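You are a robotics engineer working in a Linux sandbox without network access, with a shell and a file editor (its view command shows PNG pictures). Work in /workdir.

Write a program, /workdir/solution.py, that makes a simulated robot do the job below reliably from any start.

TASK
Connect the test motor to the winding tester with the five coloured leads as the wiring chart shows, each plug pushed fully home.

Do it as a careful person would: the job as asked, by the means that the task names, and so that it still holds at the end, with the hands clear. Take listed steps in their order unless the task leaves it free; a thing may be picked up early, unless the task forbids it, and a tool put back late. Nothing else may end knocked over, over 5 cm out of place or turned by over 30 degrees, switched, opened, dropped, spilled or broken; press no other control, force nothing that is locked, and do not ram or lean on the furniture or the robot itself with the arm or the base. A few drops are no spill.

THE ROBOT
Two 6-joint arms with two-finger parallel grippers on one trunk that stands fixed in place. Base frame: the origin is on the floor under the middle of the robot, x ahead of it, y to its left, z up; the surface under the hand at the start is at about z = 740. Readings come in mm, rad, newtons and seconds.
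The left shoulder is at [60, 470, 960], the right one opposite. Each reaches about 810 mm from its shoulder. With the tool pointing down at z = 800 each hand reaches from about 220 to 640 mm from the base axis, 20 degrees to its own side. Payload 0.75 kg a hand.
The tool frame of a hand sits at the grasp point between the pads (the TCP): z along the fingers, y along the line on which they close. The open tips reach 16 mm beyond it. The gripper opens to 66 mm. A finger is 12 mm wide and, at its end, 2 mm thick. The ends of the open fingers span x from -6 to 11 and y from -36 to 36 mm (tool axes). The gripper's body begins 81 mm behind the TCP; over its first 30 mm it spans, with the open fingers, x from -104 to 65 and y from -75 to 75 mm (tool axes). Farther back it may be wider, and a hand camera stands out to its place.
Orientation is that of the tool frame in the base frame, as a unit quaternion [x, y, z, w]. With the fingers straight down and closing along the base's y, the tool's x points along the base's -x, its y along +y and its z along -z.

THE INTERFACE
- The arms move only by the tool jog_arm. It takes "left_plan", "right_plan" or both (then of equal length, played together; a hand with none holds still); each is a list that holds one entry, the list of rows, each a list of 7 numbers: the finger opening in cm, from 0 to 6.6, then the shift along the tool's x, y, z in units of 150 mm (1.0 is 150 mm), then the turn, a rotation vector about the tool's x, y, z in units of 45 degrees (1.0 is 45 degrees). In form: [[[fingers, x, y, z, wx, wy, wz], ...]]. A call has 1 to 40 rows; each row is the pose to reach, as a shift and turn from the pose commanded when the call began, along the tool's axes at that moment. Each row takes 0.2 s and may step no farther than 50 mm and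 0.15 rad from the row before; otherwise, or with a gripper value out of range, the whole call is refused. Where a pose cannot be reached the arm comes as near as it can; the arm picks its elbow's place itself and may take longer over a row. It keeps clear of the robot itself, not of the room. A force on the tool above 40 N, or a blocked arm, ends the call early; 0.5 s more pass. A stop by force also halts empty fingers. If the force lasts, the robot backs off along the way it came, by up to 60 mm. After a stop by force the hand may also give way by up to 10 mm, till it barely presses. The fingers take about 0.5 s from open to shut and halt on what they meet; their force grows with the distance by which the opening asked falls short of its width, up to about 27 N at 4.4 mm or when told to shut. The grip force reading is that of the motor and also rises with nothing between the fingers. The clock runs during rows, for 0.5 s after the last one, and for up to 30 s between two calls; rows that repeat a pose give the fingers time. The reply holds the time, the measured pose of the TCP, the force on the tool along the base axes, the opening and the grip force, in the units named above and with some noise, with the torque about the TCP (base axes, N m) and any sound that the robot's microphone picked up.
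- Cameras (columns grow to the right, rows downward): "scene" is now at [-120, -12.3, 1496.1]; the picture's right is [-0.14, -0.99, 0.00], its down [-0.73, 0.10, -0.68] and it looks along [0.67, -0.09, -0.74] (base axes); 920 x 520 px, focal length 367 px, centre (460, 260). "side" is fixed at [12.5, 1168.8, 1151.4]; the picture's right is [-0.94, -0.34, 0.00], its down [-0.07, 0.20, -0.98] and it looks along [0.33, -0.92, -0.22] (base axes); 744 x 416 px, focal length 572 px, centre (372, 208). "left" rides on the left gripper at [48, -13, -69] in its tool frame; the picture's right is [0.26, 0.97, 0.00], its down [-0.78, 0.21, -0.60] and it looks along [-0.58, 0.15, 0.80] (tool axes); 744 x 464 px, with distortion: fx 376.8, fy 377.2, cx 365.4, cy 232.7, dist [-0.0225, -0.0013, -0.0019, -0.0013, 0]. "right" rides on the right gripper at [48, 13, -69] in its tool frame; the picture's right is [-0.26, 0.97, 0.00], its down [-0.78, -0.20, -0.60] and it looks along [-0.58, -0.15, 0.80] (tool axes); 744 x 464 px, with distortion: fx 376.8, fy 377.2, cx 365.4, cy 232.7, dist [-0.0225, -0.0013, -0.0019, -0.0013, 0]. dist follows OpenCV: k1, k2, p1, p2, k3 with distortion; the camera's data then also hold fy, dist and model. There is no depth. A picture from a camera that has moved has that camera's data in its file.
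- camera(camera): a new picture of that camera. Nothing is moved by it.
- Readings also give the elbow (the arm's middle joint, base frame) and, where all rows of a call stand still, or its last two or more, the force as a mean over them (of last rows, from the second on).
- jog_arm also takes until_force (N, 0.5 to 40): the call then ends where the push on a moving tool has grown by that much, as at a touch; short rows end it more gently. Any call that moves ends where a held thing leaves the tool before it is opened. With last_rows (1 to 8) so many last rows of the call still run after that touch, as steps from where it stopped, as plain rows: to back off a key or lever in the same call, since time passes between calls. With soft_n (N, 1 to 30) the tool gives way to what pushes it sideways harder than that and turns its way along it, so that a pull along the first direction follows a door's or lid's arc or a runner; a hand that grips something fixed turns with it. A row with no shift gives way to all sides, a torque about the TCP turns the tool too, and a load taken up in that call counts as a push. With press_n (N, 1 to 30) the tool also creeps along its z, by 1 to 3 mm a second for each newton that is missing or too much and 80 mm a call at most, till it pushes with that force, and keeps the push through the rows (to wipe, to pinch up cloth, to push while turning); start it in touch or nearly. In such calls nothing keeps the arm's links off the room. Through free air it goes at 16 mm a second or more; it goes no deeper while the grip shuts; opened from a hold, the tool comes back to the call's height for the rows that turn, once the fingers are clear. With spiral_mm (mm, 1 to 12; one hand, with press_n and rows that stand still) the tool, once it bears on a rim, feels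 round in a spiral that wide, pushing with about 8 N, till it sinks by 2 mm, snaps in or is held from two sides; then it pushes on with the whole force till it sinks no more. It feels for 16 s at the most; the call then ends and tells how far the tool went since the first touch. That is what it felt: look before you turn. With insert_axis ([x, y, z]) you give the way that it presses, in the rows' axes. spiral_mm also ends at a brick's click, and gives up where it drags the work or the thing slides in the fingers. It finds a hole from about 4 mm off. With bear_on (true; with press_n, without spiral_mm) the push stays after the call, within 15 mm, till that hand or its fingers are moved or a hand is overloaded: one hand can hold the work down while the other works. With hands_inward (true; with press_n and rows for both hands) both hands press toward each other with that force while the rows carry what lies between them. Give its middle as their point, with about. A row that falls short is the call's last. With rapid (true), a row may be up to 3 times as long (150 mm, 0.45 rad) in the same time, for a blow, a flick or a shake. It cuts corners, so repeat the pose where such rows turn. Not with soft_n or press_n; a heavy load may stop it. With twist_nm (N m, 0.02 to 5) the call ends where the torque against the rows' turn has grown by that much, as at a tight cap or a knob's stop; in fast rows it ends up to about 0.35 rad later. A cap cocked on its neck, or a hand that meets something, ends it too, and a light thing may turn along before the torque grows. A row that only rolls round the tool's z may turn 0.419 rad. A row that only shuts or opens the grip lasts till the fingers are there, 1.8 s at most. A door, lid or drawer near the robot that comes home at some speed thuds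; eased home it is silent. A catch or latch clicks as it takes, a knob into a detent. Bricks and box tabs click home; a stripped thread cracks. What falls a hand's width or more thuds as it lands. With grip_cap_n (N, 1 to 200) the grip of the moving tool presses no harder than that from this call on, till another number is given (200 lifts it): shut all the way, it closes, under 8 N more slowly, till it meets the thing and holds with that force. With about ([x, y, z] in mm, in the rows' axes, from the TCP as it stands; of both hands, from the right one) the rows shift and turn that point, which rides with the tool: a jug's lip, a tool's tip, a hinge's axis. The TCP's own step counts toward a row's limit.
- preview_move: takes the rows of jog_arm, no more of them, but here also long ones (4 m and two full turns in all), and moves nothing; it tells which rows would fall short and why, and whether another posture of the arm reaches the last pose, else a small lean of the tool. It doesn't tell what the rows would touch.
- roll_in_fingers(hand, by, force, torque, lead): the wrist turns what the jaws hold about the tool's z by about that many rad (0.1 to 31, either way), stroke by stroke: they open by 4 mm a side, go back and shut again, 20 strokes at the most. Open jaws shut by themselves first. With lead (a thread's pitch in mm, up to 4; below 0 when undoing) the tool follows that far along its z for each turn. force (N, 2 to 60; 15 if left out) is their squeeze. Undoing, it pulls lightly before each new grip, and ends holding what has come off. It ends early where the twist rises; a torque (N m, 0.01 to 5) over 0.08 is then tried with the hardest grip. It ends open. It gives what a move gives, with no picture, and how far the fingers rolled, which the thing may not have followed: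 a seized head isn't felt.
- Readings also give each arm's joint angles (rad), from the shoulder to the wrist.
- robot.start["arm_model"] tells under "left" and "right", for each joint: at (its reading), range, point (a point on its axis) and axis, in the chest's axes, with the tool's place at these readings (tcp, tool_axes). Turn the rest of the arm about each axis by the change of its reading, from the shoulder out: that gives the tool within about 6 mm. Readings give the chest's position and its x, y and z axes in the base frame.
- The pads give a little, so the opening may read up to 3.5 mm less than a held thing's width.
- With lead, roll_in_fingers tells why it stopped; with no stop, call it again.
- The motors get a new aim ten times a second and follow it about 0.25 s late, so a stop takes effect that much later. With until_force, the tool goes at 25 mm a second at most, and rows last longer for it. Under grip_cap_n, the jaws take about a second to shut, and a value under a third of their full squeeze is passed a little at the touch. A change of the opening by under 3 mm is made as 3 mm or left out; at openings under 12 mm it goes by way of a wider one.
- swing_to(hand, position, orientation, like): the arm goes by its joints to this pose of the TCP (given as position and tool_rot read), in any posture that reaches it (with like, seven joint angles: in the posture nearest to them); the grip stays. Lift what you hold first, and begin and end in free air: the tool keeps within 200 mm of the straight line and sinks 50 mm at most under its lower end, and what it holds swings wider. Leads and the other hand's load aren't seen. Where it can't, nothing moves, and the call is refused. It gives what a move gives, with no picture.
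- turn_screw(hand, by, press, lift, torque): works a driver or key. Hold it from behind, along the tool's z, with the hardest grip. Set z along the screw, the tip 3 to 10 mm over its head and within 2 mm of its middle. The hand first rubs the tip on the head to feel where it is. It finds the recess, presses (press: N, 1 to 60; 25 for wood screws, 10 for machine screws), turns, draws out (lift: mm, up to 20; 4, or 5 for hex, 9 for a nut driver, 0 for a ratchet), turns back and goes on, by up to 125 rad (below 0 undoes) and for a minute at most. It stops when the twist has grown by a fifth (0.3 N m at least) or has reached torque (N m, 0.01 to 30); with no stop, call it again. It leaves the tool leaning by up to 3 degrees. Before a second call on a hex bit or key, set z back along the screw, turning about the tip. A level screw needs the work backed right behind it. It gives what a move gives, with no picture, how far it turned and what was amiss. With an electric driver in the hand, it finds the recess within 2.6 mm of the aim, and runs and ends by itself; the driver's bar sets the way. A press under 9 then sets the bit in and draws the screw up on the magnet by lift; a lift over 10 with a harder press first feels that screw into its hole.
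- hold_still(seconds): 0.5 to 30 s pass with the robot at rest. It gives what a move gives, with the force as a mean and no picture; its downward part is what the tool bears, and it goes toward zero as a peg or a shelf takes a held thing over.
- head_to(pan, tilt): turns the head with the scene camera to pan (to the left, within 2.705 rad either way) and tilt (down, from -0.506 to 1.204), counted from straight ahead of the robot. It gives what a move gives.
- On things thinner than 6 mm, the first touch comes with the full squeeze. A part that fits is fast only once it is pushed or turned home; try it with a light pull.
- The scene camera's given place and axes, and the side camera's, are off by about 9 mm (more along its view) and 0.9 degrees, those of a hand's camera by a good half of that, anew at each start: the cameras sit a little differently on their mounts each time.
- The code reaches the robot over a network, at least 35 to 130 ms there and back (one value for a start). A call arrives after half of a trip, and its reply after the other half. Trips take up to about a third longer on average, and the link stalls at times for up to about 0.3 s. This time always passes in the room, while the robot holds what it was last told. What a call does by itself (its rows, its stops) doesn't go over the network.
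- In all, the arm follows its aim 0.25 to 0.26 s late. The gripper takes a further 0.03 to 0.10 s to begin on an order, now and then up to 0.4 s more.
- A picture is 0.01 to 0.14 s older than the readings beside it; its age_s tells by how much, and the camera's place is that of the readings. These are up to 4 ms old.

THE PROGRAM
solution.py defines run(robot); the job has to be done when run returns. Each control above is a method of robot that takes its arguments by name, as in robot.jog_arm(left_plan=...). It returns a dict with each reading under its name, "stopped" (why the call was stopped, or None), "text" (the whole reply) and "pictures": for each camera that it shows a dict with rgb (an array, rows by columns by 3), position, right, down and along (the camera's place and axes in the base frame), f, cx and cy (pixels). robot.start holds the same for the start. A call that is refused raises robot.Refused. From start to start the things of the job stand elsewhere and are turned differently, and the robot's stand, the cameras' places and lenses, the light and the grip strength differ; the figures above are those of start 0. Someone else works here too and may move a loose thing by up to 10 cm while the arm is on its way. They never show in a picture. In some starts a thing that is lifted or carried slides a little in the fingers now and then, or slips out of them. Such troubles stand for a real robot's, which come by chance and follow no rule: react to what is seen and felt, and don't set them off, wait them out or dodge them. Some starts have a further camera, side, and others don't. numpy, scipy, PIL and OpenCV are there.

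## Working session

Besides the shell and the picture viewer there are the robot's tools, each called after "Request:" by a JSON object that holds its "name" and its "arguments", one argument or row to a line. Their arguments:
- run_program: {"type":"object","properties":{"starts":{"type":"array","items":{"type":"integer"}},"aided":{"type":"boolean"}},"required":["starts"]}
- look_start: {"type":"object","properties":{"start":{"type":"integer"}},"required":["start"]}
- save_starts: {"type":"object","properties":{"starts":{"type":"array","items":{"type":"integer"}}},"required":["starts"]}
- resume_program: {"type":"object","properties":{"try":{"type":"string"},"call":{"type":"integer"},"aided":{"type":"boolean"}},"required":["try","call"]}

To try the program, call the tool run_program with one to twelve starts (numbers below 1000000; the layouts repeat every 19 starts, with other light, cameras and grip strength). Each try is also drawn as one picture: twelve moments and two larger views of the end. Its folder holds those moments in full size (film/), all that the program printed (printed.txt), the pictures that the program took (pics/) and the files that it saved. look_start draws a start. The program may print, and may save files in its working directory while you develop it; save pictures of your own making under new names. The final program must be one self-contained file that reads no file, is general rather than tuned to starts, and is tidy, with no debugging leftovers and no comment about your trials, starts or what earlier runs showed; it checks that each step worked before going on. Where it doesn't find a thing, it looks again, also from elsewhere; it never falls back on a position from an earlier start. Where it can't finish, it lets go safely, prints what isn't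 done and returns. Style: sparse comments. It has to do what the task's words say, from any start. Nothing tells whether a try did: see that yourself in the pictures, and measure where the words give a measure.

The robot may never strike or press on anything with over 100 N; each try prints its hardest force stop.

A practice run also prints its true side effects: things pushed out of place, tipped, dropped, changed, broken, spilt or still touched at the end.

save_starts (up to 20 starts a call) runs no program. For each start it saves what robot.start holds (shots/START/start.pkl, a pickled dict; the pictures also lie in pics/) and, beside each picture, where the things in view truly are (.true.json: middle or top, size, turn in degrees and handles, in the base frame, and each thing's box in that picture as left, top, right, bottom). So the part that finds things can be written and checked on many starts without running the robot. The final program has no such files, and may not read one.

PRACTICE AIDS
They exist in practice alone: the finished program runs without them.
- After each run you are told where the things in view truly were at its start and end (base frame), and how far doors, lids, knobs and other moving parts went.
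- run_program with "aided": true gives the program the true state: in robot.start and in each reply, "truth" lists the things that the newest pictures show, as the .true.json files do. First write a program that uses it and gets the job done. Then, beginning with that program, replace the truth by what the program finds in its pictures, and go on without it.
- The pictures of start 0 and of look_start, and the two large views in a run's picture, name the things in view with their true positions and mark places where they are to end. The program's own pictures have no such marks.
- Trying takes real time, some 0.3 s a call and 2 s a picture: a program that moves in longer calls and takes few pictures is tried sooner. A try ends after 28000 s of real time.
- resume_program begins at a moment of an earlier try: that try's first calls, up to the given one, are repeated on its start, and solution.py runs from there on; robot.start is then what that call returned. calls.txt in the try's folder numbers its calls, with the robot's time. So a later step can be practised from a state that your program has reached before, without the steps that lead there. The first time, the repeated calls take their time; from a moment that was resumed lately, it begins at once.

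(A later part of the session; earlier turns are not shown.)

```bash
cd /workdir && cat src/i_work*
```

```text
class Trouble(Exception):
    pass


class Hand:
    """One arm with its camera: it takes the plugs on its side to its panel."""

    def __init__(self, robot, side, panel, panels):
        self.arm = Arm(robot, side)
        self.eye = Eye(self.arm)
        self.sign, self.panel, self.panels = self.arm.sign, panel, panels
        self.lying, self.mistaken = {}, []
        self.held = self.taken_from = None

    def solids(self):
        return [solid for panel in self.panels if panel.pose is not None for solid in panel.solids()]

    def screens(self, colour):
        """What might be taken for a loose plug of that colour: the boxes, and the lead's other plug if that is in."""
        return [solid for panel in self.panels if panel.pose is not None
                for solid in panel.solids([name for other, name in panel.plugged.items() if other == colour])]

    def go(self, *poses, **options):
        if not self.arm.move(*poses, **options):
            raise Trouble("the arm was stopped")

    def travel(self, *choices):
        """Go to the first of these poses that is within reach."""
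        q = next((q for q in (posture(self.arm.kin, pose) for pose in choices) if q is not None), None)
        if q is None:
            raise Trouble("a place is out of reach")
        if not self.arm.follow([q]):
            raise Trouble("the arm was stopped")

    def lookout(self, x, y, yaw=90, z=1070):
        return frame([x, self.sign * y, z], attitude(self.sign * np.radians(yaw), LEAN))

    def park(self, afresh=False):
        self.arm.opening = 66.0
        self.travel(self.lookout(370, 400))
        if afresh:
            self.arm.swing(self.lookout(370, 400))

    def rise(self):
        self.go(up(max(0, 880 - self.arm.pose[2, 3])) @ self.arm.pose, pace=25)

    def survey(self, wanted):
        """Look over the bench from one place after another, till these plugs have been seen."""
        scores = {}
        self.arm.opening = 66.0
        for count, (x, y, yaw) in enumerate([(370, 400, 90), (370, 270, 90), (430, 330, 60), (330, 130, 60), (400, 40, 30), (300, 330, 110)]):
            self.travel(*(self.lookout(x, y, yaw - less) for less in (0, 20, 40)))
            shot = self.eye.look()
            for colour in wanted:
                mask = veil(shot, self.screens(colour) + [(pose, (-50, -12, -8), (5, 12, 8)) for name, pose in self.mistaken if name == colour])
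                score, pose = spot_plug(shot, colour, frame([398, self.sign * (y + 30), LYING]), 230, mask)
                note(self, "survey", colour=colour, score=score, plug=pose)  #dev
                if score > scores.get(colour, 0.5):
                    scores[colour], self.lying[colour] = score, pose
            if count and all(scores.get(colour, 0) > 0.7 for colour in wanted):
                break

    def sight(self, colour, plug, close):
        """Find a lying plug where it was, or, unless close by, anywhere around; gives the picture, or None."""
        shot = self.eye.look()
        score, pose = spot_plug(shot, colour, plug, 30 if close else 130, veil(shot, self.screens(colour)), 24 if close else 180)
        fits = [fit_lying(shot, colour, start) for start in [pose] * (score > 0.35) + [plug] * close]
        fit = max((f for f in fits if tinted(shot, colour, f.pose) > 0.45), key=lambda f: f.count, default=None)
        note(self, "sight", colour=colour, score=score, plug=plug, fit=fit)  #dev
        if fit is None or fit.share < 0.3:
            self.lying.pop(colour, None)
            return None
        self.lying[colour] = on_bench(shot, fit.pose)
        return shot

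    def inspect(self, colour):
        """Hover over a plug and see how it lies. A spot that does not bear a close look is left out of the next survey."""
        for _ in range(5):
            if colour not in self.lying:
                self.survey([colour])
            if colour not in self.lying:
                if not self.mistaken:
                    break
                self.mistaken = []
                continue
            plug = self.lying.pop(colour)
            self.mistaken = self.mistaken[-2:] + [(colour, plug)]
            yaw = np.clip(self.sign * heading(plug) if abs(wrap(heading(plug) - self.sign)) < 1.6 else 1.2, 0.3, 1.9)
            self.arm.opening = 66.0
            self.travel(*(yawed([*middle(plug)[:2], LYING + 125], self.sign * (yaw + change)) @ frame([-28, 0, 0], attitude(0, LEAN))
                          for change in (0, -0.25, 0.25, -0.5, 0.5, -0.8, -1.2, -1.6)))
            shot = self.sight(colour, plug, close=False)
            if shot is not None:
                self.mistaken.pop()
                if np.linalg.norm(middle(self.lying[colour]) - middle(plug)) < 25:
                    return self.lying[colour], Ground(shot, colour, self.lying[colour])
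        self.mistaken = []
        raise Trouble(f"the {colour} plug cannot be found")

    def can_take(self, plug, grasp, margin):
        points = apply(plug, grasp.points)
        return (clearance(points, self.solids() + [TRUNK]) > margin
                and all(posture(self.arm.kin, grasp.at(plug, z)) is not None for z in (0, 110)))

    def can_follow(self, first, *poses):
        """Whether the wrist gets from pose to pose by the short way round."""
        q = posture(self.arm.kin, first)
        for pose in poses:
            q, miss = self.arm.kin.solve(pose, q)
            if miss > 0.5:
                return False
        return True

    def plan_take(self, plug, ground, caution):
        """The firm grasp, rolled a little if that makes room, or None."""
        opening, offset = ground.straddle()
        grasps = [Grasp(opening, offset)] + [Grasp(min(opening, 24), offset / 2, roll=roll) for roll in (0.12, -0.12)]
        return next((grasp for grasp in grasps if self.can_take(plug, grasp, 10 + caution)), None)

    def plan_shift(self, plug, ground, crowded, caution):
        """An upright grasp, high enough to pass over cables if crowded, and a place from which the plug can then be taken firmly."""
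        opening, offset = ground.straddle()
        grasps = [Grasp(min(opening, 22 if roll else 24), offset * (roll == 0), np.radians(lean), np.radians(roll), yaw,
                        (4.5 if crowded else 0.5) * (roll == 0))
                  for yaw in (0, np.pi) for roll in (0, 14, -14, 27, -27) for lean in (8, 0, -12)]
        places = ground.places(self.sign)
        for margin, room in ((12, 25), (12, 12), (4, 12)):
            grasps_here = [grasp for grasp in grasps if self.can_take(plug, grasp, margin + caution)]
            for place in places if grasps_here else []:
                for grasp in grasps_here if self.can_take(place, FIRM, room + caution) else []:
                    onward = [FIRM.at(place), FIRM.at(place, 135)] if grasp.pose[0, 0] > 0 else []
                    if self.can_take(place, grasp, margin) and self.can_follow(grasp.at(plug), grasp.at(place), *onward):
                        return grasp, place
        return None, None

    def lower(self, plug, grasp, heights=(6.0, 2.0, -0.3, -0.8)):
        """Sink till the fingertips are at the bench; False where the tool stays off the grasp."""
        for height in heights:
            self.go(grasp.at(plug, height), pace=10, free=height > 3)
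            miss = apply(inv(plug), self.arm.pose[:3, 3]) - grasp.pose[:3, 3]
            note(self, "down", miss=miss)  #dev
            if miss[2] < heights[-1] + 1.6 or self.arm.force[2] > 7 + max(height, 0):
                break
        if self.arm.force[2] > 9:
            self.go(grasp.at(plug, miss[2] + 0.5), pace=10, free=False)
        return miss[2] < 8.5 and abs(miss[1]) < 5

    def take(self, colour, grasp):
        self.arm.opening = 50.0
        self.travel(grasp.at(self.lying[colour], 110))
        for height, opening in ((36, 50.0), (18, 36.0)):
            self.arm.opening = opening
            self.go(grasp.at(self.lying[colour], height))
            if self.sight(colour, self.lying[colour], close=True) is None:
                raise Trouble(f"the {colour} plug is not where it was")
            if clearance(apply(self.lying[colour], grasp.points), self.solids()) <= 0:
                raise Trouble(f"the {colour} plug lies too close to a box")
        self.arm.grip(grasp.opening)
        if not self.lower(self.lying[colour], grasp):
            raise Trouble(f"something kept the fingers from the {colour} plug")
        self.pinch(colour, grasp)

    def pinch(self, colour, grasp):
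        """Shut the fingers on a plug and lift it."""
        arm, plug = self.arm, self.lying[colour]
        self.taken_from = up((arm.pose - grasp.at(plug))[2, 3]) @ plug, grasp
        arm.grip(0.0)
        self.held = inv(arm.pose) @ plug
        self.held[1, 3] -= apply(self.held, [-16, 0, 0])[1]
        self.go(grasp.at(plug, 25), pace=12)
        if not self.feel(colour, self.eye.look()) or arm.gap > 15.6:
            raise Trouble(f"the {colour} plug sits badly in the fingers")

    def feel(self, colour, shot, slipped=True):
        """Check that the plug is still in the fingers, and see how it sits there."""
        if self.arm.gap < 9:
            note(self, "lost", colour=colour)  #dev
            self.lying.pop(colour, None)
            raise Trouble(f"the {colour} plug is not in the fingers")
        guess = inv(self.eye.mount) @ self.held
        fit = fit_held(shot, colour, guess, slipped)
        if fit.share < 0.6 and not slipped:
            fit = max(fit, fit_held(shot, colour, guess, True), key=lambda f: f.share)
        note(self, "feel", colour=colour, fit=fit, guess=guess)  #dev
        if fit.share > 0.3:
            self.held = self.eye.mount @ fit.pose
        return fit.share > 0.3

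    def check_grip(self, colour):
        plug = FIRM.pose @ self.held
        if not -6 < plug[0, 3] < 7 or abs(plug[2, 0]) > 0.2 or apply(plug, [-16, 0, 0])[2] < -3.5:
            raise Trouble(f"the {colour} plug has slid in the fingers")

    def lay(self, colour, place, opening):
        """Set the held plug down there and loosen the fingers."""
        origin, grasp = self.taken_from
        place = up((origin - place)[2, 3]) @ place
        self.go(grasp.at(place, 25))
        self.lower(place, grasp)
        self.lying[colour] = level(self.arm.pose @ (inv(grasp.pose) if self.held is None else self.held))
        self.arm.grip(opening)
        self.held = None

    def regrip(self, colour, grasp):
        """Lean over to the firm grasp with the plug loosely between the fingers, so that its lead cannot swing it back."""
        caged = Grasp(self.arm.opening)
        plug = self.lying[colour] = up((self.arm.pose @ inv(grasp.pose) - self.lying[colour])[2, 3] - 1) @ self.lying[colour]
        start = self.arm.pose
        change = untwist(inv(start) @ caged.at(plug, 2))
        for share in (0.33, 0.67, 1):
            self.go(start @ twist(share * change), pace=10, free=False)
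        if self.sight(colour, plug, close=True) is None:
            return False
        crept = apply(inv(plug), middle(self.lying[colour])) + [BODY / 2, 0, 0]
        note(self, "crept", crept=crept, yaw=float(wrap(heading(self.lying[colour]) - heading(plug))))  #dev
        self.lying[colour] = plug @ frame(crept)
        if np.linalg.norm(crept[:2]) > 14 or not self.lower(self.lying[colour], caged, (1.5, -0.3, -0.8)):
            return False
        self.pinch(colour, caged)
        return True

    def put_back(self, colour):
        """Lay whatever the fingers hold where it came from, and lift the hand."""
        if self.arm.opening == 0 and self.arm.gap > 6:
            plug, grasp = self.taken_from
            if np.linalg.norm(self.arm.pose[:3, 3] - grasp.at(plug, 25)[:3, 3]) > 40:
                self.rise()
                self.travel(grasp.at(plug, 120), grasp.at(plug, 100))
            self.lay(colour, plug, grasp.opening)
        self.held = None
        self.arm.grip(max(self.arm.opening, 24))
        self.rise()

    def pull_from(self, spot):
        """The pull that takes a spot of cable from the boxes, or from the bench's edge, into the open."""
        along = (295 if spot[0, 3] > 320 else 410) - spot[0, 3]
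        return np.array([along, -self.sign * max(0.3 * abs(along), 100 - abs(along)), 0])

    def find_stretch(self, colour):
        """Where to nip a lead: near its plug or, if that is not to be seen, near where the lead could hide it."""
        plug = self.lying.get(colour, frame([430, self.panel.pose[1, 3], LYING]))
        fixed = [solid for panel in self.panels if colour in panel.plugged for solid in panel.plugs([panel.plugged[colour]])]
        self.arm.opening = 66.0
        for x, yaw in ((min(plug[0, 3] - 60, 430), 80), (330, 50)):
            self.travel(*(self.lookout(x, self.sign * plug[1, 3] - 20, yaw - less) for less in (0, 20, 40, 60)))
            spots = Ground(self.eye.look(), colour, plug).stretches(220)
            if colour not in self.lying:
                spots.sort(key=lambda spot: min(clearance(spot[None, :3, 3], self.panel.solids()), 4 * (spot[0, 3] - 240)))
            for spot in spots:
                for way in (spot, spot @ frame(PINCH) @ turn([0, 0, np.pi]) @ frame(-PINCH)):
                    if (clearance(way[None, :3, 3], fixed) > 90 and self.can_take(way, NIP, 12)
                            and self.can_follow(NIP.at(way), NIP.at(frame(self.pull_from(way)) @ way))):
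                        return way
        return None

    def tow(self, colour):
        """Draw a plug that is hidden or boxed in out into the open by its cable."""
        spot = self.find_stretch(colour)
        note(self, "tow", colour=colour, plug=spot)  #dev
        if spot is None:
            return
        self.arm.opening = 50.0
        self.travel(NIP.at(spot, 110))
        for height in (60, 24):
            self.go(NIP.at(spot, height))
            spot = next((pose for pose in Ground(self.eye.look(), colour, spot).stretches(36) if self.can_take(pose, NIP, 4)), None)
            note(self, "tow", colour=colour, plug=spot)  #dev
            if spot is None:
                raise Trouble(f"the {colour} cable cannot be reached")
        self.arm.grip(NIP.opening)
        self.lower(spot, NIP, np.arange(9, -10, -3))
        spot = up((self.arm.pose - NIP.at(spot))[2, 3]) @ spot
        self.lying.pop(colour, None)
        self.arm.grip(0.0)
        for share in np.linspace(0, 1, 6):
            self.go(NIP.at(frame(share * self.pull_from(spot)) @ spot, 22), pace=12)
            note(self, "down", miss=[share, self.arm.gap])  #dev
            if np.linalg.norm(self.arm.force) > 14:
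                break
        self.arm.grip(24.0)
        self.rise()

    def hoist(self, colour):
        """Lift the held plug, well clear of the bench's edge; False if another lead's cable comes up with it."""
        start, before = self.taken_from[0], colour_maps(self.eye.look())
        inward = frame([max(0, 350 - start[0, 3]), 0, 0]) @ start
        start = inward if self.can_take(inward, FIRM, 6) else start
        self.go(FIRM.at(start, 45), FIRM.at(start @ frame([-25, 0, 0]), 135))
        shot, plug = self.eye.look(), self.arm.pose @ self.held
        behind = veil(shot, [(plug, (-58, -12, -8), (-30, 12, 0))]) & ~veil(shot, [(plug, (-38, -9, -6), (0, 9, 8))])
        caught = [cv2.erode(np.uint8(colour_maps(shot)[name] > 0.5), np.ones((9, 9))) & behind
                  & cv2.dilate(np.uint8(before[name] > 0.5), np.ones((25, 25))) for name in TINTS if name != colour]
        note(self, "hoist", caught=int(np.sum(caught)))  #dev
        return np.sum(caught) < 40

    def shift(self, colour, grasp, place):
        """Carry a plug to a better place; True if it could be taken firmly there at once."""
        note(self, "shift", plug=self.lying[colour], place=place, grasp=grasp.pose)  #dev
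        self.take(colour, grasp)
        self.lay(colour, place, 19.0)
        return grasp.pose[0, 0] > 0 and self.regrip(colour, grasp)

    def fetch(self, colour, caution):
        """Take a plug firmly and lift it; one that lies awkwardly is first carried or towed to a better place."""
        shifted, tangled, tows = False, False, 0
        for _ in range(8):
            plug, ground = self.inspect(colour)
            crowded = tangled or ground.crowded()
            grasp = self.plan_take(plug, ground, caution) if shifted or not crowded else None
            note(self, "ground", room=ground.room(), covered=ground.covered(), crowded=crowded)  #dev
            grasp, place = (grasp, None) if grasp else self.plan_shift(plug, ground, crowded, caution)
            if grasp is None or ground.covered() and tows < 2:
                self.tow(colour)
                tows += 1
                continue
            if place is None:
                self.take(colour, grasp)
            shifted, tangled = True, False
            if place is None or self.shift(colour, grasp, place):
                self.check_grip(colour)
                if self.hoist(colour):
                    return
                shifted, tangled = False, True
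            self.put_back(colour)
        raise Trouble(f"the {colour} plug could not be got clear")

    def aimed(self, socket, roll, tip, rise=0.0):
        """The tool pose that holds the plug on a socket's axis with its tip that deep."""
        held = FIRM.pose @ (inv(FIRM.pose) if self.held is None else self.held)
        x = held[:3, 0]
        y = unit(np.cross([0, 0, 1], x))
        return socket @ turn([roll, 0, 0]) @ frame([tip - PIN, 0, rise]) @ inv(frame(held[:3, 3], np.c_[x, y, np.cross(x, y)])) @ FIRM.pose

    def choose_roll(self, name):
        """The roll about a socket's axis that suits the arm best."""
        socket, options = self.panel.pose @ self.panel.socket(name), []
        for roll in self.sign * np.radians(np.arange(-45, 31, 5)):
            pose = self.aimed(socket, roll, PIN)
            q = posture(self.arm.kin, pose)
            if q is not None and posture(self.arm.kin, self.aimed(socket, roll, -35, 120)) is not None:
                near = clearance(apply(pose, hull(24)), self.panel.plugs(names=set(self.panel.plugged.values()) - {name}))
                options.append(((roll / 0.5) ** 2 + 7 * max(0, 0.5 - q[4]) + 14 * max(0, q[1] - 1.05) + max(0, 3 - near), roll))
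        if not options:
            raise Trouble(f"socket {name} is out of reach")
        return min(options)[1]

    def needs_free(self, name):
        """The sockets whose plugs would be in the fingers' way at this one."""
        points = apply(self.aimed(self.panel.pose @ self.panel.socket(name), self.choose_roll(name), PIN), hull(24))
        return {other for other in self.panel.kind["sockets"] if other != name and clearance(points, self.panel.plugs(names=[other])) < 3}

    def look_down(self, name, reach):
        """Find the panel within reach (mm) of its known place, from above a socket; gives the picture and the fit."""
        panel = self.panel
        socket = panel.pose @ panel.socket(name)
        above = self.aimed(socket, self.choose_roll(name), -35, 120)

        def off_row(pose):
            return abs(unit(apply(inv(pose @ self.eye.mount), socket[:3, 3]))[1] + 0.36)

        self.travel(*sorted((above @ turn([0, tilt, 0]) for tilt in np.arange(0, 0.33, 0.04)), key=off_row))
        shot = self.eye.look()
        pose, _ = panel.search(shot, panel.pose, (reach, reach, 10, 0.12), 3, self.in_hand())
        fit = panel.track(shot, pose, 7, self.in_hand())
        note(self, "view", fit=fit, panel=panel.pose)  #dev
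        return shot, fit

    def view_panel(self, name):
        """A picture of the panel from above a socket. A panel that has moved is first found anew from its middle."""
        panel, centre = self.panel, self.panel.kind["sockets"][2]
        for at, reach in ((name, 60), (centre, 60), (centre, 60), (name, 18)):
            shot, fit = self.look_down(at, reach)
            found = fit.share > 0.45 and fit.count > 100
            stayed = np.linalg.norm((shot.pose @ fit.pose - panel.pose)[:2, 3]) < (15 if reach > 18 else 22)
            if found and (stayed or at == centre):
                panel.pose = shot.pose @ fit.pose
                if stayed and at == name and fit.share > 0.55:
                    panel.known = True
                    return shot
            elif at == centre:
                break
        panel.known = False
        raise Trouble(f"the {panel.name} is not where it was")

    def seating(self, shot, colour, name):
        """How far a plug stands out of its socket (mm), or None where it is not there."""
        model, guess = plug_edges(colour), inv(shot.pose) @ self.panel.pose @ self.panel.socket(name)
        start = nudge(shot, model, guess @ frame([-7, 0, 0]), lattice((10, 41), (1, 3), None, (0.26, 2)), 1.5, shot.fingers)
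        fit = Fit(shot, model, start, [2, 1, 0.7, 0.3, 0.02, 0.02], (3, 2.5), shot.fingers)
        out = self.panel.kind["seat"] - (inv(guess) @ fit.pose)[0, 3]
        note(self, "check", colour=colour, fit=fit, out=out, tint=tinted(shot, colour, fit.pose))  #dev
        return out if fit.share > 0.3 and tinted(shot, colour, fit.pose) > 0.4 else None

    def in_hand(self):
        if self.held is None:
            return []
        plug = self.arm.pose @ self.held
        return [(plug, (-BODY, -8, -8), (0.5, 8, 8)), (plug, (0, -2.6, -2.6), (PIN + 0.5, 2.6, 2.6))]
```

```bash
cd /workdir && python dev/brief.py 032 | tail -30; cat src/z_run.py; cat src/h_plan.py
```

```text
365 l green>E |4 SNAP F11 lag71 n7 out-0.20
418 l black>T shift@420 crept[11.3 0.2 -9.6] shift@449 |4 SNAP F19 lag72 n16 out-0.30
609 l red>L1 way{None:2}
663 r green>PE way{None:2}
717 l yellow>L2 out1.16
All ten plugs are home.
== 032_start55
26 l black>T way{None:2}
97 l blue>L3 way{None:2}
100 l blue>L3 held x0.6 z-4.7 p3 g14.5 <116 l trouble the blue plug has slid in the fingers>
125 l blue>L3 way{None:2}
128 l blue>L3 held x1.8 z-3.9 p-0 g14.5 <141 l trouble the blue plug has slid in the fingers>
150 r yellow>V way{None:2}
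204 l yellow>L2 way{None:2}
253 l red>L1 way{None:2}
358 r blue>W way{None:2}
361 r blue>W shift@363 <394 r trouble the blue plug has slid in the fingers>
409 r blue>W held x0.3 z3.0 p-5 g14.5 |5 SNAP F7 lag20 n3 out0.26
452 r black>PTC way{None:2}
519 r green>PE way{None:2}
569 l green>E way{None:2}
624 l blue>L3 shift@626 crept[8.8 -0.6 2.1] <652 l trouble the blue plug has slid in the fingers>
664 l blue>L3 shift@666 crept[8.6 -1.8 -1.] <693 l trouble the blue plug has slid in the fingers>
704 l blue>L3 held x0.5 z-4.6 p-1 g14.5 <718 l trouble the blue plug has slid in the fingers>
730 l blue>L3 held x0.8 z-3.1 p-3 g14.5 <744 l trouble the blue plug has slid in the fingers>
754 l blue>L3 way{None:2}
757 l blue>L3 held x0.8 z-4.6 p-2 g14.5 <773 l trouble the blue plug has slid in the fingers>
784 l blue>L3 held x0.6 z-3.0 p-2 g14.5 <798 l trouble the blue plug has slid in the fingers>
810 l blue>L3 held x0.2 z-4.2 p-1 g14.5 <825 l trouble the blue plug has slid in the fingers>
All ten plugs are home.
CHART = {"red": ("L1", "U"), "yellow": ("L2", "V"), "blue": ("L3", "W"), "black": ("T", "PTC"), "green": ("E", "PE")}
ATTEMPTS = 10


class Job:
    """One end of one lead."""

    def __init__(self, hand, colour, name):
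        self.hand, self.panel, self.colour, self.name = hand, hand.panel, colour, name
        self.failures, self.insertion = 0, None
        self.needs_free, self.in_way = hand.needs_free(name), Counter()

    @property
    def done(self):
        return self.colour in self.panel.home

    def size_up(self):
        """See which other leads lie in the way of the plug."""
        ground = self.hand.inspect(self.colour)[1]
        self.in_way = Counter({ground.cover(): 2}) + Counter({ground.neighbour(): 1.5 * ground.crowded()})
        note(self.hand, "size", way=dict(self.in_way))  #dev

    def harm(self, later):
        """How much it hinders the work to do this job before another one on the same panel."""
        harm = 10 * (self.name in later.needs_free) + 4 * max(0, self.failures // 2 - later.failures // 2)
        if later.colour in self.hand.lying:
            ahead, aside, _ = apply(inv(self.panel.pose @ self.panel.socket(self.name)), middle(self.hand.lying[later.colour]))
            harm += self.in_way[later.colour]
            harm += 1.5 * (ahead > -200 and abs(aside) < 45 or ahead > -130 and abs(aside) < 80) + 3.5 * (ahead > -130 and abs(aside) < 45)
        return harm

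    def seen_home(self):
        """See whether the plug is home, from two places if need be."""
        hand, panel, insertion = self.hand, self.panel, self.insertion
        hand.arm.opening = 66.0
        panel.home.discard(self.colour)
        for name in (self.name, panel.kind["sockets"][1 if self.name == panel.kind["sockets"][2] else 2]):
            shot = hand.view_panel(name)
            out = hand.seating(shot, self.colour, self.name)
            if out is not None:
                insertion.out = out
            elif panel.vacant(shot, self.name):
                del panel.plugged[self.colour]
                raise Trouble(f"the {self.colour} plug is out of its socket")
            if insertion.out < (3.5 if insertion.snapped else 2.3):
                panel.home.add(self.colour)
                break
        return self.done

    def check(self):
        if not self.seen_home():
            raise Trouble(f"the {self.colour} plug stands out by {self.insertion.out:.0f} mm")

    def attempt(self):
        if self.colour not in self.panel.plugged:
            if self.colour not in self.hand.lying:
                self.hand.tow(self.colour)
            self.hand.fetch(self.colour, 2.5 * min(self.failures, 4))
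            self.insertion = Insertion(self.hand, self.colour, self.name)
            self.insertion.insert()
        elif self.seen_home():
            return
        else:
            self.insertion.push_again()
        self.check()


def find_panel(robot, hand):
    """Spot a hand's panel with the head's camera, and make sure of it from close by."""
    panel = hand.panel
    for pan in (None, 0.0, 0.3, -0.3):
        if pan is not None:
            robot.head_to(pan=pan, tilt=0.8)
        scene = Shot(robot.camera(camera="scene")["pictures"]["scene"])
        pose, score = panel.search(scene, frame([540, hand.sign * 140, SOCKET_HEIGHT]), (130, 240, 0, 0.42), 1.5)
        note(hand, "scene", score=score, plug=pose)  #dev
        if score > 0.15:
            panel.pose = pose
            try:
                hand.view_panel(panel.kind["sockets"][2])
            except Trouble as trouble:
                print(trouble)
            hand.park()
        if panel.known:
            return
    raise Trouble(f"the {panel.name} cannot be found")


def next_job(jobs):
    """The job to do now: the earliest in the list, half-done leads first, unless another order does less harm."""
    begun = {job.colour for job in jobs if job.done}
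    left = sorted((job for job in jobs if not job.done and job.failures < ATTEMPTS),
                  key=lambda job: (job.failures // 2, job.colour not in begun))
    firsts = []
    for hand in {job.hand for job in left}:
        orders = permutations([job for job in left if job.hand is hand])
        firsts.append(min(orders, key=lambda order: sum(a.harm(b) for a, b in combinations(order, 2)))[0])
    return min(firsts, key=left.index, default=None)


def recover(robot, job):
    """Lay down what the hand holds and get it clear."""
    for tries in range(4):
        try:
            if tries > 1:
                job.hand.arm.grip(30.0)
            job.hand.put_back(job.colour)
            return job.hand.park(afresh=True)
        except (Trouble, robot.Refused) as trouble:
            print(f"{job.name}: {trouble}")
    raise Trouble("an arm cannot get clear")


def carry_out(robot, job, step, park=True):
    note(job.hand, "job", colour=job.colour, name=job.name, needs=job.needs_free)  #dev
    if not job.panel.known:
        find_panel(robot, job.hand)
    try:
        step()
        if park:
            job.hand.park()
    except (Trouble, robot.Refused) as trouble:
        print(f"{job.name}: {trouble}")
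        note(job.hand, "trouble", why=str(trouble))  #dev
        job.failures += 1
        recover(robot, job)


def prepare(robot, hands):
    """Find the boxes and the plugs; gives the jobs in the order that keeps the waiting plugs on the bench and uncovered."""
    for hand in hands:
        hand.arm.swing(hand.lookout(370, 400))
        hand.eye.look()
    for hand in hands:
        find_panel(robot, hand)
    for hand in hands:
        hand.survey(list(CHART))
        hand.park()
    jobs = [Job(hand, colour, name) for colour in CHART for hand, name in zip(hands, CHART[colour])]

    def place(hand, colour):
        return hand.lying[colour][:3, 3] if colour in hand.lying else np.array([380, hand.sign * 250, LYING])

    def rank(job):
        lead = np.mean([place(hand, job.colour)[0] for hand in hands])
        if lead < 330:
            return lead, place(job.hand, job.colour)[0]
        other = next(hand for hand in hands if hand is not job.hand)
        drag = np.linalg.norm(apply(job.panel.pose @ job.panel.socket(job.name), [-100, 0, 0]) - place(other, job.colour))
        return -lead if lead > 400 else lead, drag

    return sorted(jobs, key=rank)


def work(robot, hands, jobs):
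    sized_up = set()
    while job := next_job(jobs):
        if job not in sized_up and job.colour not in job.panel.plugged:
            sized_up.add(job)
            carry_out(robot, job, job.size_up)
            continue
        sized_up.clear()
        carry_out(robot, job, job.attempt)
        if next_job(jobs) is None:
            for hand in hands:
                for job in jobs:
                    if job.hand is hand and job.done:
                        carry_out(robot, job, job.check, park=False)
                hand.park()


def run(robot):
    robot = Tap(robot)  #dev
    panels = [Panel(TESTER), Panel(MOTOR)]
    hands = [Hand(robot, side, panel, panels) for side, panel in zip(("left", "right"), panels)]
    robot.hands = hands  #dev
    try:
        jobs = prepare(robot, hands)
        jobs = pick(jobs)  #dev
        work(robot, hands, jobs)
    except (Trouble, robot.Refused) as trouble:
        print(f"Giving up: {trouble}")
    missing = [f"{colour} to {panel.name} {name}" for colour, names in CHART.items()
               for panel, name in zip(panels, names) if colour not in panel.home]
    print("Not done: " + ", ".join(missing) if missing else "All ten plugs are home.")
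LEAN = np.radians(32)
PINCH = np.array([-15.3, 0, 0])
TRUNK = (np.eye(4), (-200, -700, 600), (178, 700, 835))
SEED = np.array([0.6, 0.3, 1.3, -0.5, 1.0, -1.8])


def up(height):
    return frame([0, 0, height])


def hull(opening):
    """Points on the outside of a hand, in tool axes: fingers, rail, camera and the block behind."""
    points = []
    for back in np.linspace(0, 97, 15):
        for x in np.linspace(-4.8 - 0.35 * back, min(5 + 0.33 * back, 28), 2 + int(back / 12)):
            points += [(x, side * (opening / 2 + 1.8 + 0.43 * back), 16 - back) for side in (1, -1)]
    for xs, half, zs in (((-40, 28), 75, (-81, -111)), ((30, 65), 35, (-69, -111)), ((-104, -40), 24, (-84, -135))):
        points += [(x, y, z) for x in np.linspace(*xs, 6) for y in np.linspace(-half, half, 1 + half // 6) for z in zs]
    return np.array(points)


def clearance(points, solids):
    gaps = [np.inf]
    for pose, low, high in solids:
        local = apply(inv(pose), points)
        gaps.append(np.linalg.norm(np.maximum(np.maximum(low - local, local - high), 0), axis=1).min())
    return min(gaps)


def posture(kin, pose):
    """Joints that reach a pose well inside their ranges with the wrist bent the usual way, or None."""
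    for spin in (0, 2.0, 4.0):
        q, miss = kin.solve(pose, SEED + [0, 0, 0, 0, 0, spin], 40)
        room = np.minimum(q - kin.limits[:, 0], kin.limits[:, 1] - q)
        if miss < 0.5 and room.min() > 0.06 and q[4] > 0.2 and abs(q[3]) < 2.2:
            return q
    return None


class Grasp:
    """A way to take a lying plug: the tool's pose in the plug's frame, and the opening."""

    def __init__(self, opening=30.0, offset=0.0, lean=LEAN, roll=0.0, yaw=0.0, lift=0.0):
        axes = attitude(yaw, lean, roll)
        lowest = min(axes[2] @ [x, y, 16] for x in (-4.8, 5) for y in (opening / 2 + 1, -opening / 2 - 1))
        depth = (LYING - TABLE - lift + lowest) / axes[2, 2]
        self.pose = frame(PINCH + [0, offset, 0] - axes[:, 2] * depth, axes)
        self.opening = opening
        self.points = apply(self.pose, hull(opening))
        self.way = unit(axes @ (axes[2] * [1, 0, 1]))

    def at(self, plug, height=0.0):
        """The tool's pose that far above a plug, which stays between the fingers."""
        return plug @ frame(height * self.way) @ self.pose


FIRM, NIP = Grasp(), Grasp(18.0, lean=np.radians(8))


class Ground:
    """What lies around a plug, in the plug's frame, from one picture."""

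    def __init__(self, shot, colour, plug):
        maps = colour_maps(shot)
        self.others = {name: layer for name, layer in maps.items() if name != colour}
        for name, shadow in (("other", 7), ("black", 13)):
            if name != colour:
                own = cv2.dilate(maps[colour], cv2.getStructuringElement(cv2.MORPH_ELLIPSE, (shadow, shadow))) > 0.3
                self.others[name] = (maps[name] * ~own).astype(np.float32)
        self.busy = cv2.blur(np.maximum.reduce([*self.others.values(), (shot.fingers > 0).astype(np.float32)]), (3, 3))
        del self.others["other"]
        self.shot, self.plug, self.own = shot, plug, maps[colour]

    def sample(self, points, layer=None):
        uv = self.shot.see(apply(self.plug, np.asarray(points) - [0, 0, 3]))
        return np.where(self.shot.inside(uv), lookup(self.busy if layer is None else layer, uv), layer is None)

    def room(self):
        """Free width from the plug's axis to its left and right, where the fingers go."""
        widths = np.arange(9.5, 22)
        taken = [self.sample([patch(np.arange(-25, -7, 2), [side * w]) for w in widths]) for side in (1, -1)]
        return [np.append(widths[(t > 0.6).sum(1) >= 2], 22.0)[0] for t in taken]

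    def crowded(self):
        """Whether a cable lies where the fingers go, or runs lengthwise under the plug."""
        ends = [patch(np.arange(start, start + 19, 1.5), np.arange(-12, 13, 1.5)) for start in (-8, -47)]
        return min(self.room()) < 13 or any(all((self.sample(end, layer) > 0.6).sum() > 7 for end in ends) for layer in self.others.values())

    def covered(self):
        """Whether something lies across the plug's body."""
        return self.sample([patch((x,), (-4, -2, 0, 2, 4)) for x in np.arange(-31, -4)], self.own).mean(1).min() < 0.4

    def straddle(self):
        """Opening and sideways offset that keep the fingers off the neighbours."""
        left, right = np.clip(np.array(self.room()) - 4.5, 10.5, 15)
        return left + right, (left - right) / 2

    def neighbour(self):
        """The colour that crowds the plug most."""
        points = patch(np.arange(-44, 8, 2), np.arange(-14, 15, 2))
        return max(self.others, key=lambda name: self.sample(points, self.others[name]).sum())

    def cover(self):
        """The colour of a lead that lies across this plug or its cable, or None."""
        labels = cv2.connectedComponents(np.uint8(self.own > 0.25))[1]
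        start = self.shot.see(apply(self.plug, [-4, 0, 3]))
        u, v = np.clip(start, 0, [self.shot.width - 1, self.shot.height - 1]).astype(int)
        if not labels[v, u]:
            return None
        pixels = np.argwhere(labels == labels[v, u])[:, ::-1]
        end = pixels[np.linalg.norm(pixels - start, axis=1).argmax()] + lattice((4, 9), (4, 9))[:, :2]
        seen = {name: lookup(layer, end).mean() for name, layer in self.others.items()}
        return max(seen, key=seen.get) if max(seen.values()) > 0.12 else None

    def places(self, sign):
        """Poses nearby where the plug might be laid, the most promising first."""
        moves = lattice((80, 17), (80, 25))[:, :3]
        needs = np.vstack([patch(np.arange(-44, 16, 6), (-7, -3.5, 0, 3.5, 7)), patch(np.arange(-28, -3, 4), np.arange(-18, 19, 3))])
        options = []
        for yaw in sign * np.radians(np.arange(10, 111, 10)):
            swing = wrap(yaw - heading(self.plug))
            pivot = frame([-BODY / 2, 0, 0]) @ turn([0, 0, swing]) @ frame([BODY / 2, 0, 0])
            clutter = self.sample(moves[:, None] + apply(pivot, needs)) @ np.where(np.abs(needs[:, 1]) < 13, 1, 0.4)
            cost = 12 * clutter + np.linalg.norm(moves, axis=1) + np.maximum(moves[:, 0], 0) + 70 * abs(swing)
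            options += [(cost[k], self.plug @ frame(moves[k]) @ pivot) for k in np.argsort(cost)[:160]]
        return [pose for _, pose in sorted(options, key=lambda option: option[0]) if pose[0, 3] > 280][:600]

    def stretches(self, reach):
        """Bare, straight stretches of the plug's own cable, the nearest first, each as the pose of a plug to be pinched there."""
        spots = lattice((reach, reach + 1), (reach, reach + 1))[:, :3] + PINCH
        spots = spots[self.sample(spots, self.own) > 0.6]
        if len(spots) == 0:
            return []
        line, flanks = patch(np.arange(-10, 11, 2.5), (-0.8, 0.8)), patch(np.arange(-8, 9, 4), (-12, -9, -6, 6, 9, 12))
        yaws, faults = np.radians(np.arange(-90, 90, 6)), []
        for yaw in yaws:
            along, beside = (spots[:, None] + apply(turn([0, 0, yaw]), points) for points in (line, flanks))
            faults.append(1 - self.sample(along, self.own).mean(1) + 2 * (self.sample(beside) + self.sample(beside, self.own)).mean(1))
        fault, yaw = np.min(faults, 0), yaws[np.argmin(faults, 0)]
        order = np.argsort(np.linalg.norm(spots - PINCH, axis=1) + 60 * fault)
        return [self.plug @ yawed(spots[k], yaw[k]) @ frame(-PINCH) for k in order if fault[k] < 0.45]
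```

```bash
cd /workdir && cat src/j_insert.py src/c_arm.py; ls runs | tail -14; ls runs/032_start55 | head; cat dev/log.py
```

```text
SEATED = 1.7
MAX_LAG = 77.0
ROCKING = [(0, 0), (0, 1), (0, -1), (0, 1), (0, -1), (0, 0)]


class Insertion:
    """Brings the plug in a hand into a socket, by the hand's camera."""

    def __init__(self, hand, colour, name):
        self.hand, self.arm, self.colour, self.name = hand, hand.arm, colour, name
        self.offset = hand.panel.socket(name)
        self.bias, self.felt, self.tip = np.zeros(3), np.zeros(3), np.array([-35.0, 0, 120])
        self.blind, self.snapped, self.out = 0, False, PIN

    def look(self, slack=3):
        hand = self.hand
        shot = hand.eye.look()
        if not hand.feel(self.colour, shot, slipped=False) and self.tip[0] < -3:
            raise Trouble(f"the {self.colour} plug sits badly in the fingers")
        fit = hand.panel.track(shot, self.panel, 6 if self.blind else slack, hand.in_hand())
        self.blind = 0 if fit.share > 0.35 else self.blind + 1
        if not self.blind:
            self.panel = shot.pose @ fit.pose
        self.tip = apply(inv(self.panel @ self.offset) @ self.arm.pose @ hand.held, [PIN, 0, 0])
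        note(hand, "aim", fit=fit, tip=self.tip, panel=self.panel, name=self.name)  #dev

    def goal(self, tip, rise=0.0):
        return self.hand.aimed(self.panel @ self.offset @ frame(self.bias), self.roll, tip, rise)

    def approach(self):
        shot = self.hand.view_panel(self.name)
        self.panel, self.roll = self.hand.panel.pose, self.hand.choose_roll(self.name)
        self.hand.feel(self.colour, shot)
        for tip, rise in ((-20, 45), (-11, 0)):
            self.hand.check_grip(self.colour)
            self.hand.go(self.goal(tip, rise))
            self.look(6)

    def align(self):
        """Creep up to the socket till the tip is on its axis."""
        for k in range(12):
            self.hand.check_grip(self.colour)
            self.hand.go(self.goal(-10 if self.tip[0] > -3 else -6.5 if self.tip[0] < -8 else min(self.tip[0] + 3.2, -1.5)), pace=10)
            self.look()
            if self.blind > 3:
                raise Trouble(f"socket {self.name} cannot be seen")
            if not self.blind and self.tip[0] > -4.5 and self.off_axis(self.bias) < 1 + 0.08 * k:
                return

    def off_axis(self, bias):
        return np.linalg.norm((self.tip - bias)[1:])

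    def wound(self, tip, force, rock):
        """The joint aim for that depth and tilt, wound up to push along the axis with that force."""
        arm, axis = self.arm, self.panel[:3, 0]
        pin = self.panel @ self.offset @ turn([self.roll, 0, 0]) @ frame([8, 0, 0])
        q = arm.kin.solve(pin @ turn(np.radians([*rock, 0])) @ inv(pin) @ self.goal(tip), arm.q)[0]
        pose, J = arm.kin.jacobian(q)
        way = np.linalg.lstsq(J, np.r_[axis, 0, 0, 0], rcond=None)[0] * (1 if force >= 0 else -1)
        rest = q + arm.sag + (arm.band[1] - arm.sag) * np.tanh(8 * way / np.abs(way).max())
        strain = J.T @ np.r_[axis, np.cross(pose[:3, :3] @ self.hand.held[:3, 3], axis)] / STIFFNESS
        while force > 0 and np.linalg.norm(arm.kin.pose(rest + force * strain)[:3, 3] - arm.pose[:3, 3]) > MAX_LAG:
            force -= 0.2
        return rest + force * strain

    def press(self, tip, force, rock=0.0):
        """Push, rocking the plug by that many degrees so that it does not bind."""
        arm = self.arm
        corners = [arm.aim] + [self.wound(tip, force, (a * rock, b * rock)) for a, b in (ROCKING if rock else [(0, 0)])]
        done = arm.send([q for a, b in zip(corners, corners[1:]) for q in arm.steps(a, b, 14) + [b]])
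        self.snapped |= "snap" in (arm.reply.get("heard") or "")
        note(self.hand, "press", force=float(force), lag=np.linalg.norm(arm.kin.pose(arm.aim)[:3, 3] - arm.pose[:3, 3]))  #dev
        self.look()
        return done

    def sight_error(self):
        """A tip on the panel's face can seem to lie deeper or short of it only by an error along the line of sight."""
        ray = unit(self.tip - (inv(self.panel @ self.offset) @ self.arm.pose @ self.hand.eye.mount)[:3, 3])
        return ray * [0, 1, 1] * np.clip(0.7 * self.tip[0] / max(ray[0], 0.25), -3.5, 3.5)

    def enter(self):
        """Push gently; True once the pin is in the hole."""
        force, depth = 0.0, self.tip[0]
        while depth < 3 and force < 7 and self.press(depth + 1.8, force, float(force > 2)):
            if self.tip[0] < depth + 0.6:
                force, self.felt = force + 1.5, self.sight_error()
            if self.tip[0] < 1 and min(self.off_axis(self.bias), self.off_axis(self.felt)) > 2.8:
                return False
            depth = max(depth, self.tip[0])
        return depth >= 3

    def drive(self):
        """Push harder and harder; True once the plug is home."""
        force, seated = 3.0, 0
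        for k in range(14):
            depth = self.tip[0]
            done = self.press(depth + (4 if depth < 9 else 2), force, 0 if self.snapped else min(1.5 + 0.2 * k, 3))
            self.out = PIN + self.hand.panel.kind["seat"] - self.tip[0]
            if self.out < -5 or self.out > 6 and (FIRM.pose @ self.hand.held)[0, 3] < -7:
                break
            seated = seated + 1 if self.out < SEATED + self.snapped else 0
            if seated > 1 or seated and self.snapped and (self.out < 0.7 or not done):
                return True
            force = min(force + (2 if self.tip[0] < depth + 3 or force < 7 else 0), 22)
        return False

    def relax(self, unloaded):
        self.panel = unloaded
        self.hand.go(self.goal(self.tip[0]), pace=15, free=False)

    def withdraw(self):
        for force in (0, -3, -6, -9, -12):
            if self.tip[0] > 1:
                self.press(self.tip[0] - 4, force - 0.1, 1.5)
        self.hand.go(self.goal(-10), pace=8)

    def release(self):
        hand = self.hand
        self.arm.grip(24.0)
        clear = [self.goal(self.tip[0] - 3, 25), self.goal(self.tip[0] - 23, 60)]
        hand.held, hand.panel.plugged[self.colour] = None, self.name
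        hand.lying.pop(self.colour, None)
        hand.go(*clear, pace=15)

    def seat(self):
        """Push the plug home and let go of it, or else draw it back; True if it is left in the socket."""
        unloaded = self.panel
        try:
            stays = self.enter() and self.drive() or self.snapped
            self.relax(unloaded)
            if not stays:
                self.withdraw()
                return False
        except Trouble:
            if self.tip[0] < 3:
                raise
            self.relax(unloaded)
        self.release()
        return True

    def insert(self):
        self.approach()
        for lift in (0, None, None, -2, 2):
            self.bias = self.felt if lift is None else apply(turn([self.roll, 0, 0]), [0, 0, lift])
            note(self.hand, "bias", bias=self.bias)  #dev
            self.align()
            if self.seat():
                return
            self.look(6)
        raise Trouble(f"the {self.colour} plug did not go into {self.name}")

    def push_again(self):
        """Take hold of a plug that stands out of its socket, and push it home."""
        hand, out, self.snapped = self.hand, self.out, False
        self.roll, self.panel, self.tip[0] = hand.choose_roll(self.name), hand.panel.pose, PIN - out
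        self.arm.opening = 32.0
        for rise in (60, 25, 8, 0):
            hand.go(self.goal(self.tip[0], rise), pace=20)
            shot = hand.eye.look()
            fit = hand.panel.track(shot, self.panel, 6)
            if fit.share > 0.35:
                self.panel = shot.pose @ fit.pose
        self.arm.grip(0.0)
        hand.held = inv(self.arm.pose) @ self.panel @ self.offset @ turn([self.roll, 0, 0]) @ frame([-out, 0, 0])
        unloaded = self.panel
        try:
            hand.feel(self.colour, hand.eye.look())
            self.drive()
        finally:
            self.relax(unloaded)
            self.release()
DEAD_BAND = np.array([5.8, 12.8, 8.0, 2.0, 2.0, 2.0]) / 1000
SAG = np.array([0, -17.0, -9.0, 0, 0, 0]) / 1000
STIFFNESS = np.array([75.0, 270.0, 270.0, 60.0, 110.0, 30.0]) * 1000


def attitude(yaw, pitch, roll=0.0):
    """Tool axes with the camera ahead: fingers down, leaning forward by pitch, rolled about the heading."""
    return Rotation.from_euler("ZXY", [yaw, roll, -pitch]).as_matrix() @ np.diag([1.0, -1, -1])


class Arm:
    """Moves one arm to poses as it reads them, making up for its soft, sticky joints."""

    def __init__(self, robot, side):
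        self.robot, self.side = robot, side
        self.sign = 1 if side == "left" else -1
        axes = Rotation.from_matrix(np.array(robot.start["chest axes"]).T).as_matrix()
        self.kin = Kinematics(robot.start["arm_model"][side], frame(robot.start["chest position"], axes))
        self.read(robot.start)
        self.opening = min(self.gap, 66.0)
        self.aim = self.q.copy()
        self.band = np.array([SAG - DEAD_BAND, SAG + DEAD_BAND])

    @property
    def sag(self):
        return self.band.mean(0)

    def read(self, reply):
        def get(name):
            return np.array(reply[f"{self.side}_{name}"], float)

        joints = get("joint angles")[JOINTS]
        T, J = self.kin.jacobian(joints)
        spin = Rotation.from_quat(get("tool_rot")) * Rotation.from_matrix(T[:3, :3].T)
        weight = 1 / np.repeat([0.12, 0.001], 3)
        miss = np.r_[get("position") - T[:3, 3], spin.as_rotvec()] * weight
        A = np.vstack([J * weight[:, None], np.eye(6) / 0.0008])
        self.q = joints + np.linalg.lstsq(A, np.r_[miss, np.zeros(6)], rcond=None)[0]
        self.pose = self.kin.pose(self.q)
        self.force = get("mean force" if f"{self.side}_mean force" in reply else "wrist_force")
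        self.strain = -J.T @ np.r_[self.force, 1000 * get("wrist_torque")] / STIFFNESS
        self.gap = float(get("finger_gap"))
        self.reply = reply

    def send(self, aims, **options):
        """Play joint aims as rows; False if the call was stopped."""
        back = inv(self.kin.pose(self.aim))
        rows = []
        for q in aims:
            x = untwist(back @ self.kin.pose(q))
            rows.append([self.opening / 10, *(x[:3] / 150).tolist(), *(x[3:] / (np.pi / 4)).tolist()])
        self.read(self.robot.jog_arm(**{f"{self.side}_plan": [rows]}, **options))
        short = "out of reach" in self.reply["text"] and np.abs(aims[-1] - self.q - self.sag - self.strain)[:3].max() > 0.03
        done = self.reply["stopped"] is None and not short
        self.aim = np.array(aims[-1] if done else self.q + self.sag + self.strain * [1, 1, 1, 0, 0, 0])
        return done

    def steps(self, start, end, pace):
        """Joint aims from start to end, close enough together to be rows."""
        poses = [self.kin.pose(q) for q in np.linspace(start, end, 7)]
        moves = np.array([untwist(inv(a) @ b) for a, b in zip(poses, poses[1:])])
        size = max(np.linalg.norm(moves[:, :3], axis=1).max() / pace, np.linalg.norm(moves[:, 3:], axis=1).max() / 0.13)
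        return list(np.linspace(start, end, int(6 * size) + 2)[1:])

    def lead(self, q, travel):
        """The aim under which the joints come to rest at q after sliding that way."""
        return q + np.clip(np.where(np.abs(travel) > 0.0009, np.sign(travel), self.aim - q), *self.band)

    def learn(self, moved):
        """Update the lags at which each joint slides backward and forward."""
        lag = self.aim - self.q
        slid = np.array([moved < -0.003, moved > 0.003])
        change = np.where(slid, 0.5 * (lag - self.band), 0)
        change += np.array([np.minimum(lag + 0.002 - self.band[0], 0), np.maximum(lag - 0.002 - self.band[1], 0)]) * np.where(slid, 0.3, 1)
        self.band += (change + change[::-1] * (np.abs(moved) > 0.08)) * [1, 1, 1, 0.2, 0.2, 0.2]
        half = np.clip((self.band[1] - self.band[0]) / 2, 0.6 * DEAD_BAND, [1.7, 1.7, 1.7, 1, 1, 1] * DEAD_BAND)
        self.band = np.clip(self.sag, SAG - 0.03, SAG + 0.03) + np.array([-half, half])

    def swing(self, pose):
        """Go to a pose in free air, named outright, so that the aim is known for certain."""
        q, like = posture(self.kin, pose), np.zeros(7)
        like[JOINTS] = q
        self.read(self.robot.swing_to(hand=self.side, position=pose[:3, 3].tolist(), like=like.tolist(),
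                                      orientation=Rotation.from_matrix(pose[:3, :3]).as_quat().tolist()))
        self.aim = q if self.reply["stopped"] is None else self.q + self.sag
        self.band = np.array([SAG - DEAD_BAND, SAG + DEAD_BAND])

    def follow(self, waypoints, pace=40.0, free=True):
        """Go by these joint positions; free tells that nothing is touched at the end."""
        before = ([self.q] + list(waypoints))[-2]
        corners = [self.aim] + [q + self.sag for q in waypoints[:-1]]
        corners.append(self.lead(waypoints[-1], waypoints[-1] - before))
        aims = [q for a, b in zip(corners, corners[1:]) for q in self.steps(a, b, pace)]
        for k in range(0, len(aims), 20):
            if not self.send(aims[k:k + 20]):
                return False
        if free:
            self.learn(self.q - before)
        return True

    def move(self, *poses, **options):
        waypoints = [self.q]
        for T in poses:
            q, miss = self.kin.solve(T, waypoints[-1])
            if miss > 10:
                return False
            waypoints.append(q)
        return self.follow(waypoints[1:], **options)

    def grip(self, opening):
        self.opening = opening
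        return self.send([self.aim] * 3)
030_start40
031_start35
032_start32
032_start35
032_start40
032_start47
032_start48
032_start49
032_start50
032_start51
032_start52
032_start53
032_start54
032_start55
calls.txt
film
film.png
log.pkl
notes.txt
pics
printed.txt
solution.py
import pickle, time
def say(*a):
    with open('notes.txt','a') as f: print(*a,file=f)
np.set_printoptions(precision=1, suppress=True, linewidth=200)
class Tap:
    def __init__(s,robot): s.r=robot; s.start=robot.start; s.Refused=robot.Refused; s.log=[]; s.n=0; s.truth=None; s.heard=None; s.hands=[]
    def __getattr__(s,name):
        f=getattr(s.r,name)
        def g(**k):
            o=f(**k); s.n+=1
            if 'truth' in o and name=='camera': s.truth=o['truth']
            if o.get('heard') or o.get('stopped'): say(s.n,'   !!',o.get('heard'),o.get('stopped'))
            if 'out of reach' in o.get('text',''): say(s.n,'   !!','short',None)
            s.log.append((name,s.n,k,{a:b for a,b in o.items() if a not in('pictures','text')},{c:{a:b for a,b in p.items() if a!='rgb'} for c,p in o.get('pictures',{}).items()}))
            return o
        return g
    def note(s,tag,**k): s.log.append(('note',s.n,tag,k))
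    def save(s): pickle.dump(({a:b for a,b in s.start.items() if a!='pictures'},s.log),open('log.pkl','wb'))
def state(h):
    A=h.arm
    return dict(side=A.side,q=A.q,aim=A.aim,pose=A.pose,gap=A.gap,opening=A.opening,sag=A.sag.copy(),band=A.band.copy(),mount=h.eye.mount,held=h.held,lying=dict(h.lying),ppose=h.panel.pose,home=dict(h.panel.plugged))
def note(h,tag,**k):
    R=h.arm.robot; out=[]
    for a,b in list(k.items()):
        if isinstance(b,Fit): k[a]=dict(pose=b.pose,share=b.share,count=b.count); out.append('%.2f/%d'%(b.share,b.count))
        elif isinstance(b,np.ndarray) and b.shape==(4,4):
            if a not in('guess','panel') or tag=='view': out.append('%s %s %.0f'%(a,b[:3,3].round(),np.degrees(heading(b))))
        elif isinstance(b,float): out.append('%s %.2f'%(a,b))
        else: out.append(str(np.round(b,1)) if isinstance(b,(list,np.ndarray)) else str(b))
    if tag=='feel' and k['fit']:
        H=FIRM.pose@h.eye.mount@k['fit']['pose']; d=untwist(H); out.append('%s %s gap %.1f'%(d[:3],np.degrees(d[3:]).round(),h.arm.gap))
    if tag in('down','press'): out.append('F %s'%h.arm.force.round())
    say(R.n,h.arm.side[0],tag,*out)
    R.note(tag,**{**state(h),**k},all=[state(x) for x in R.hands])
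def pick(jobs): return jobs
TAPS=[]
_init=Tap.__init__
def _i(s,r): _init(s,r); TAPS.append(s)
Tap.__init__=_i
_run=run
def run(robot):
    try: _run(robot)
    finally: TAPS[-1].save()
```

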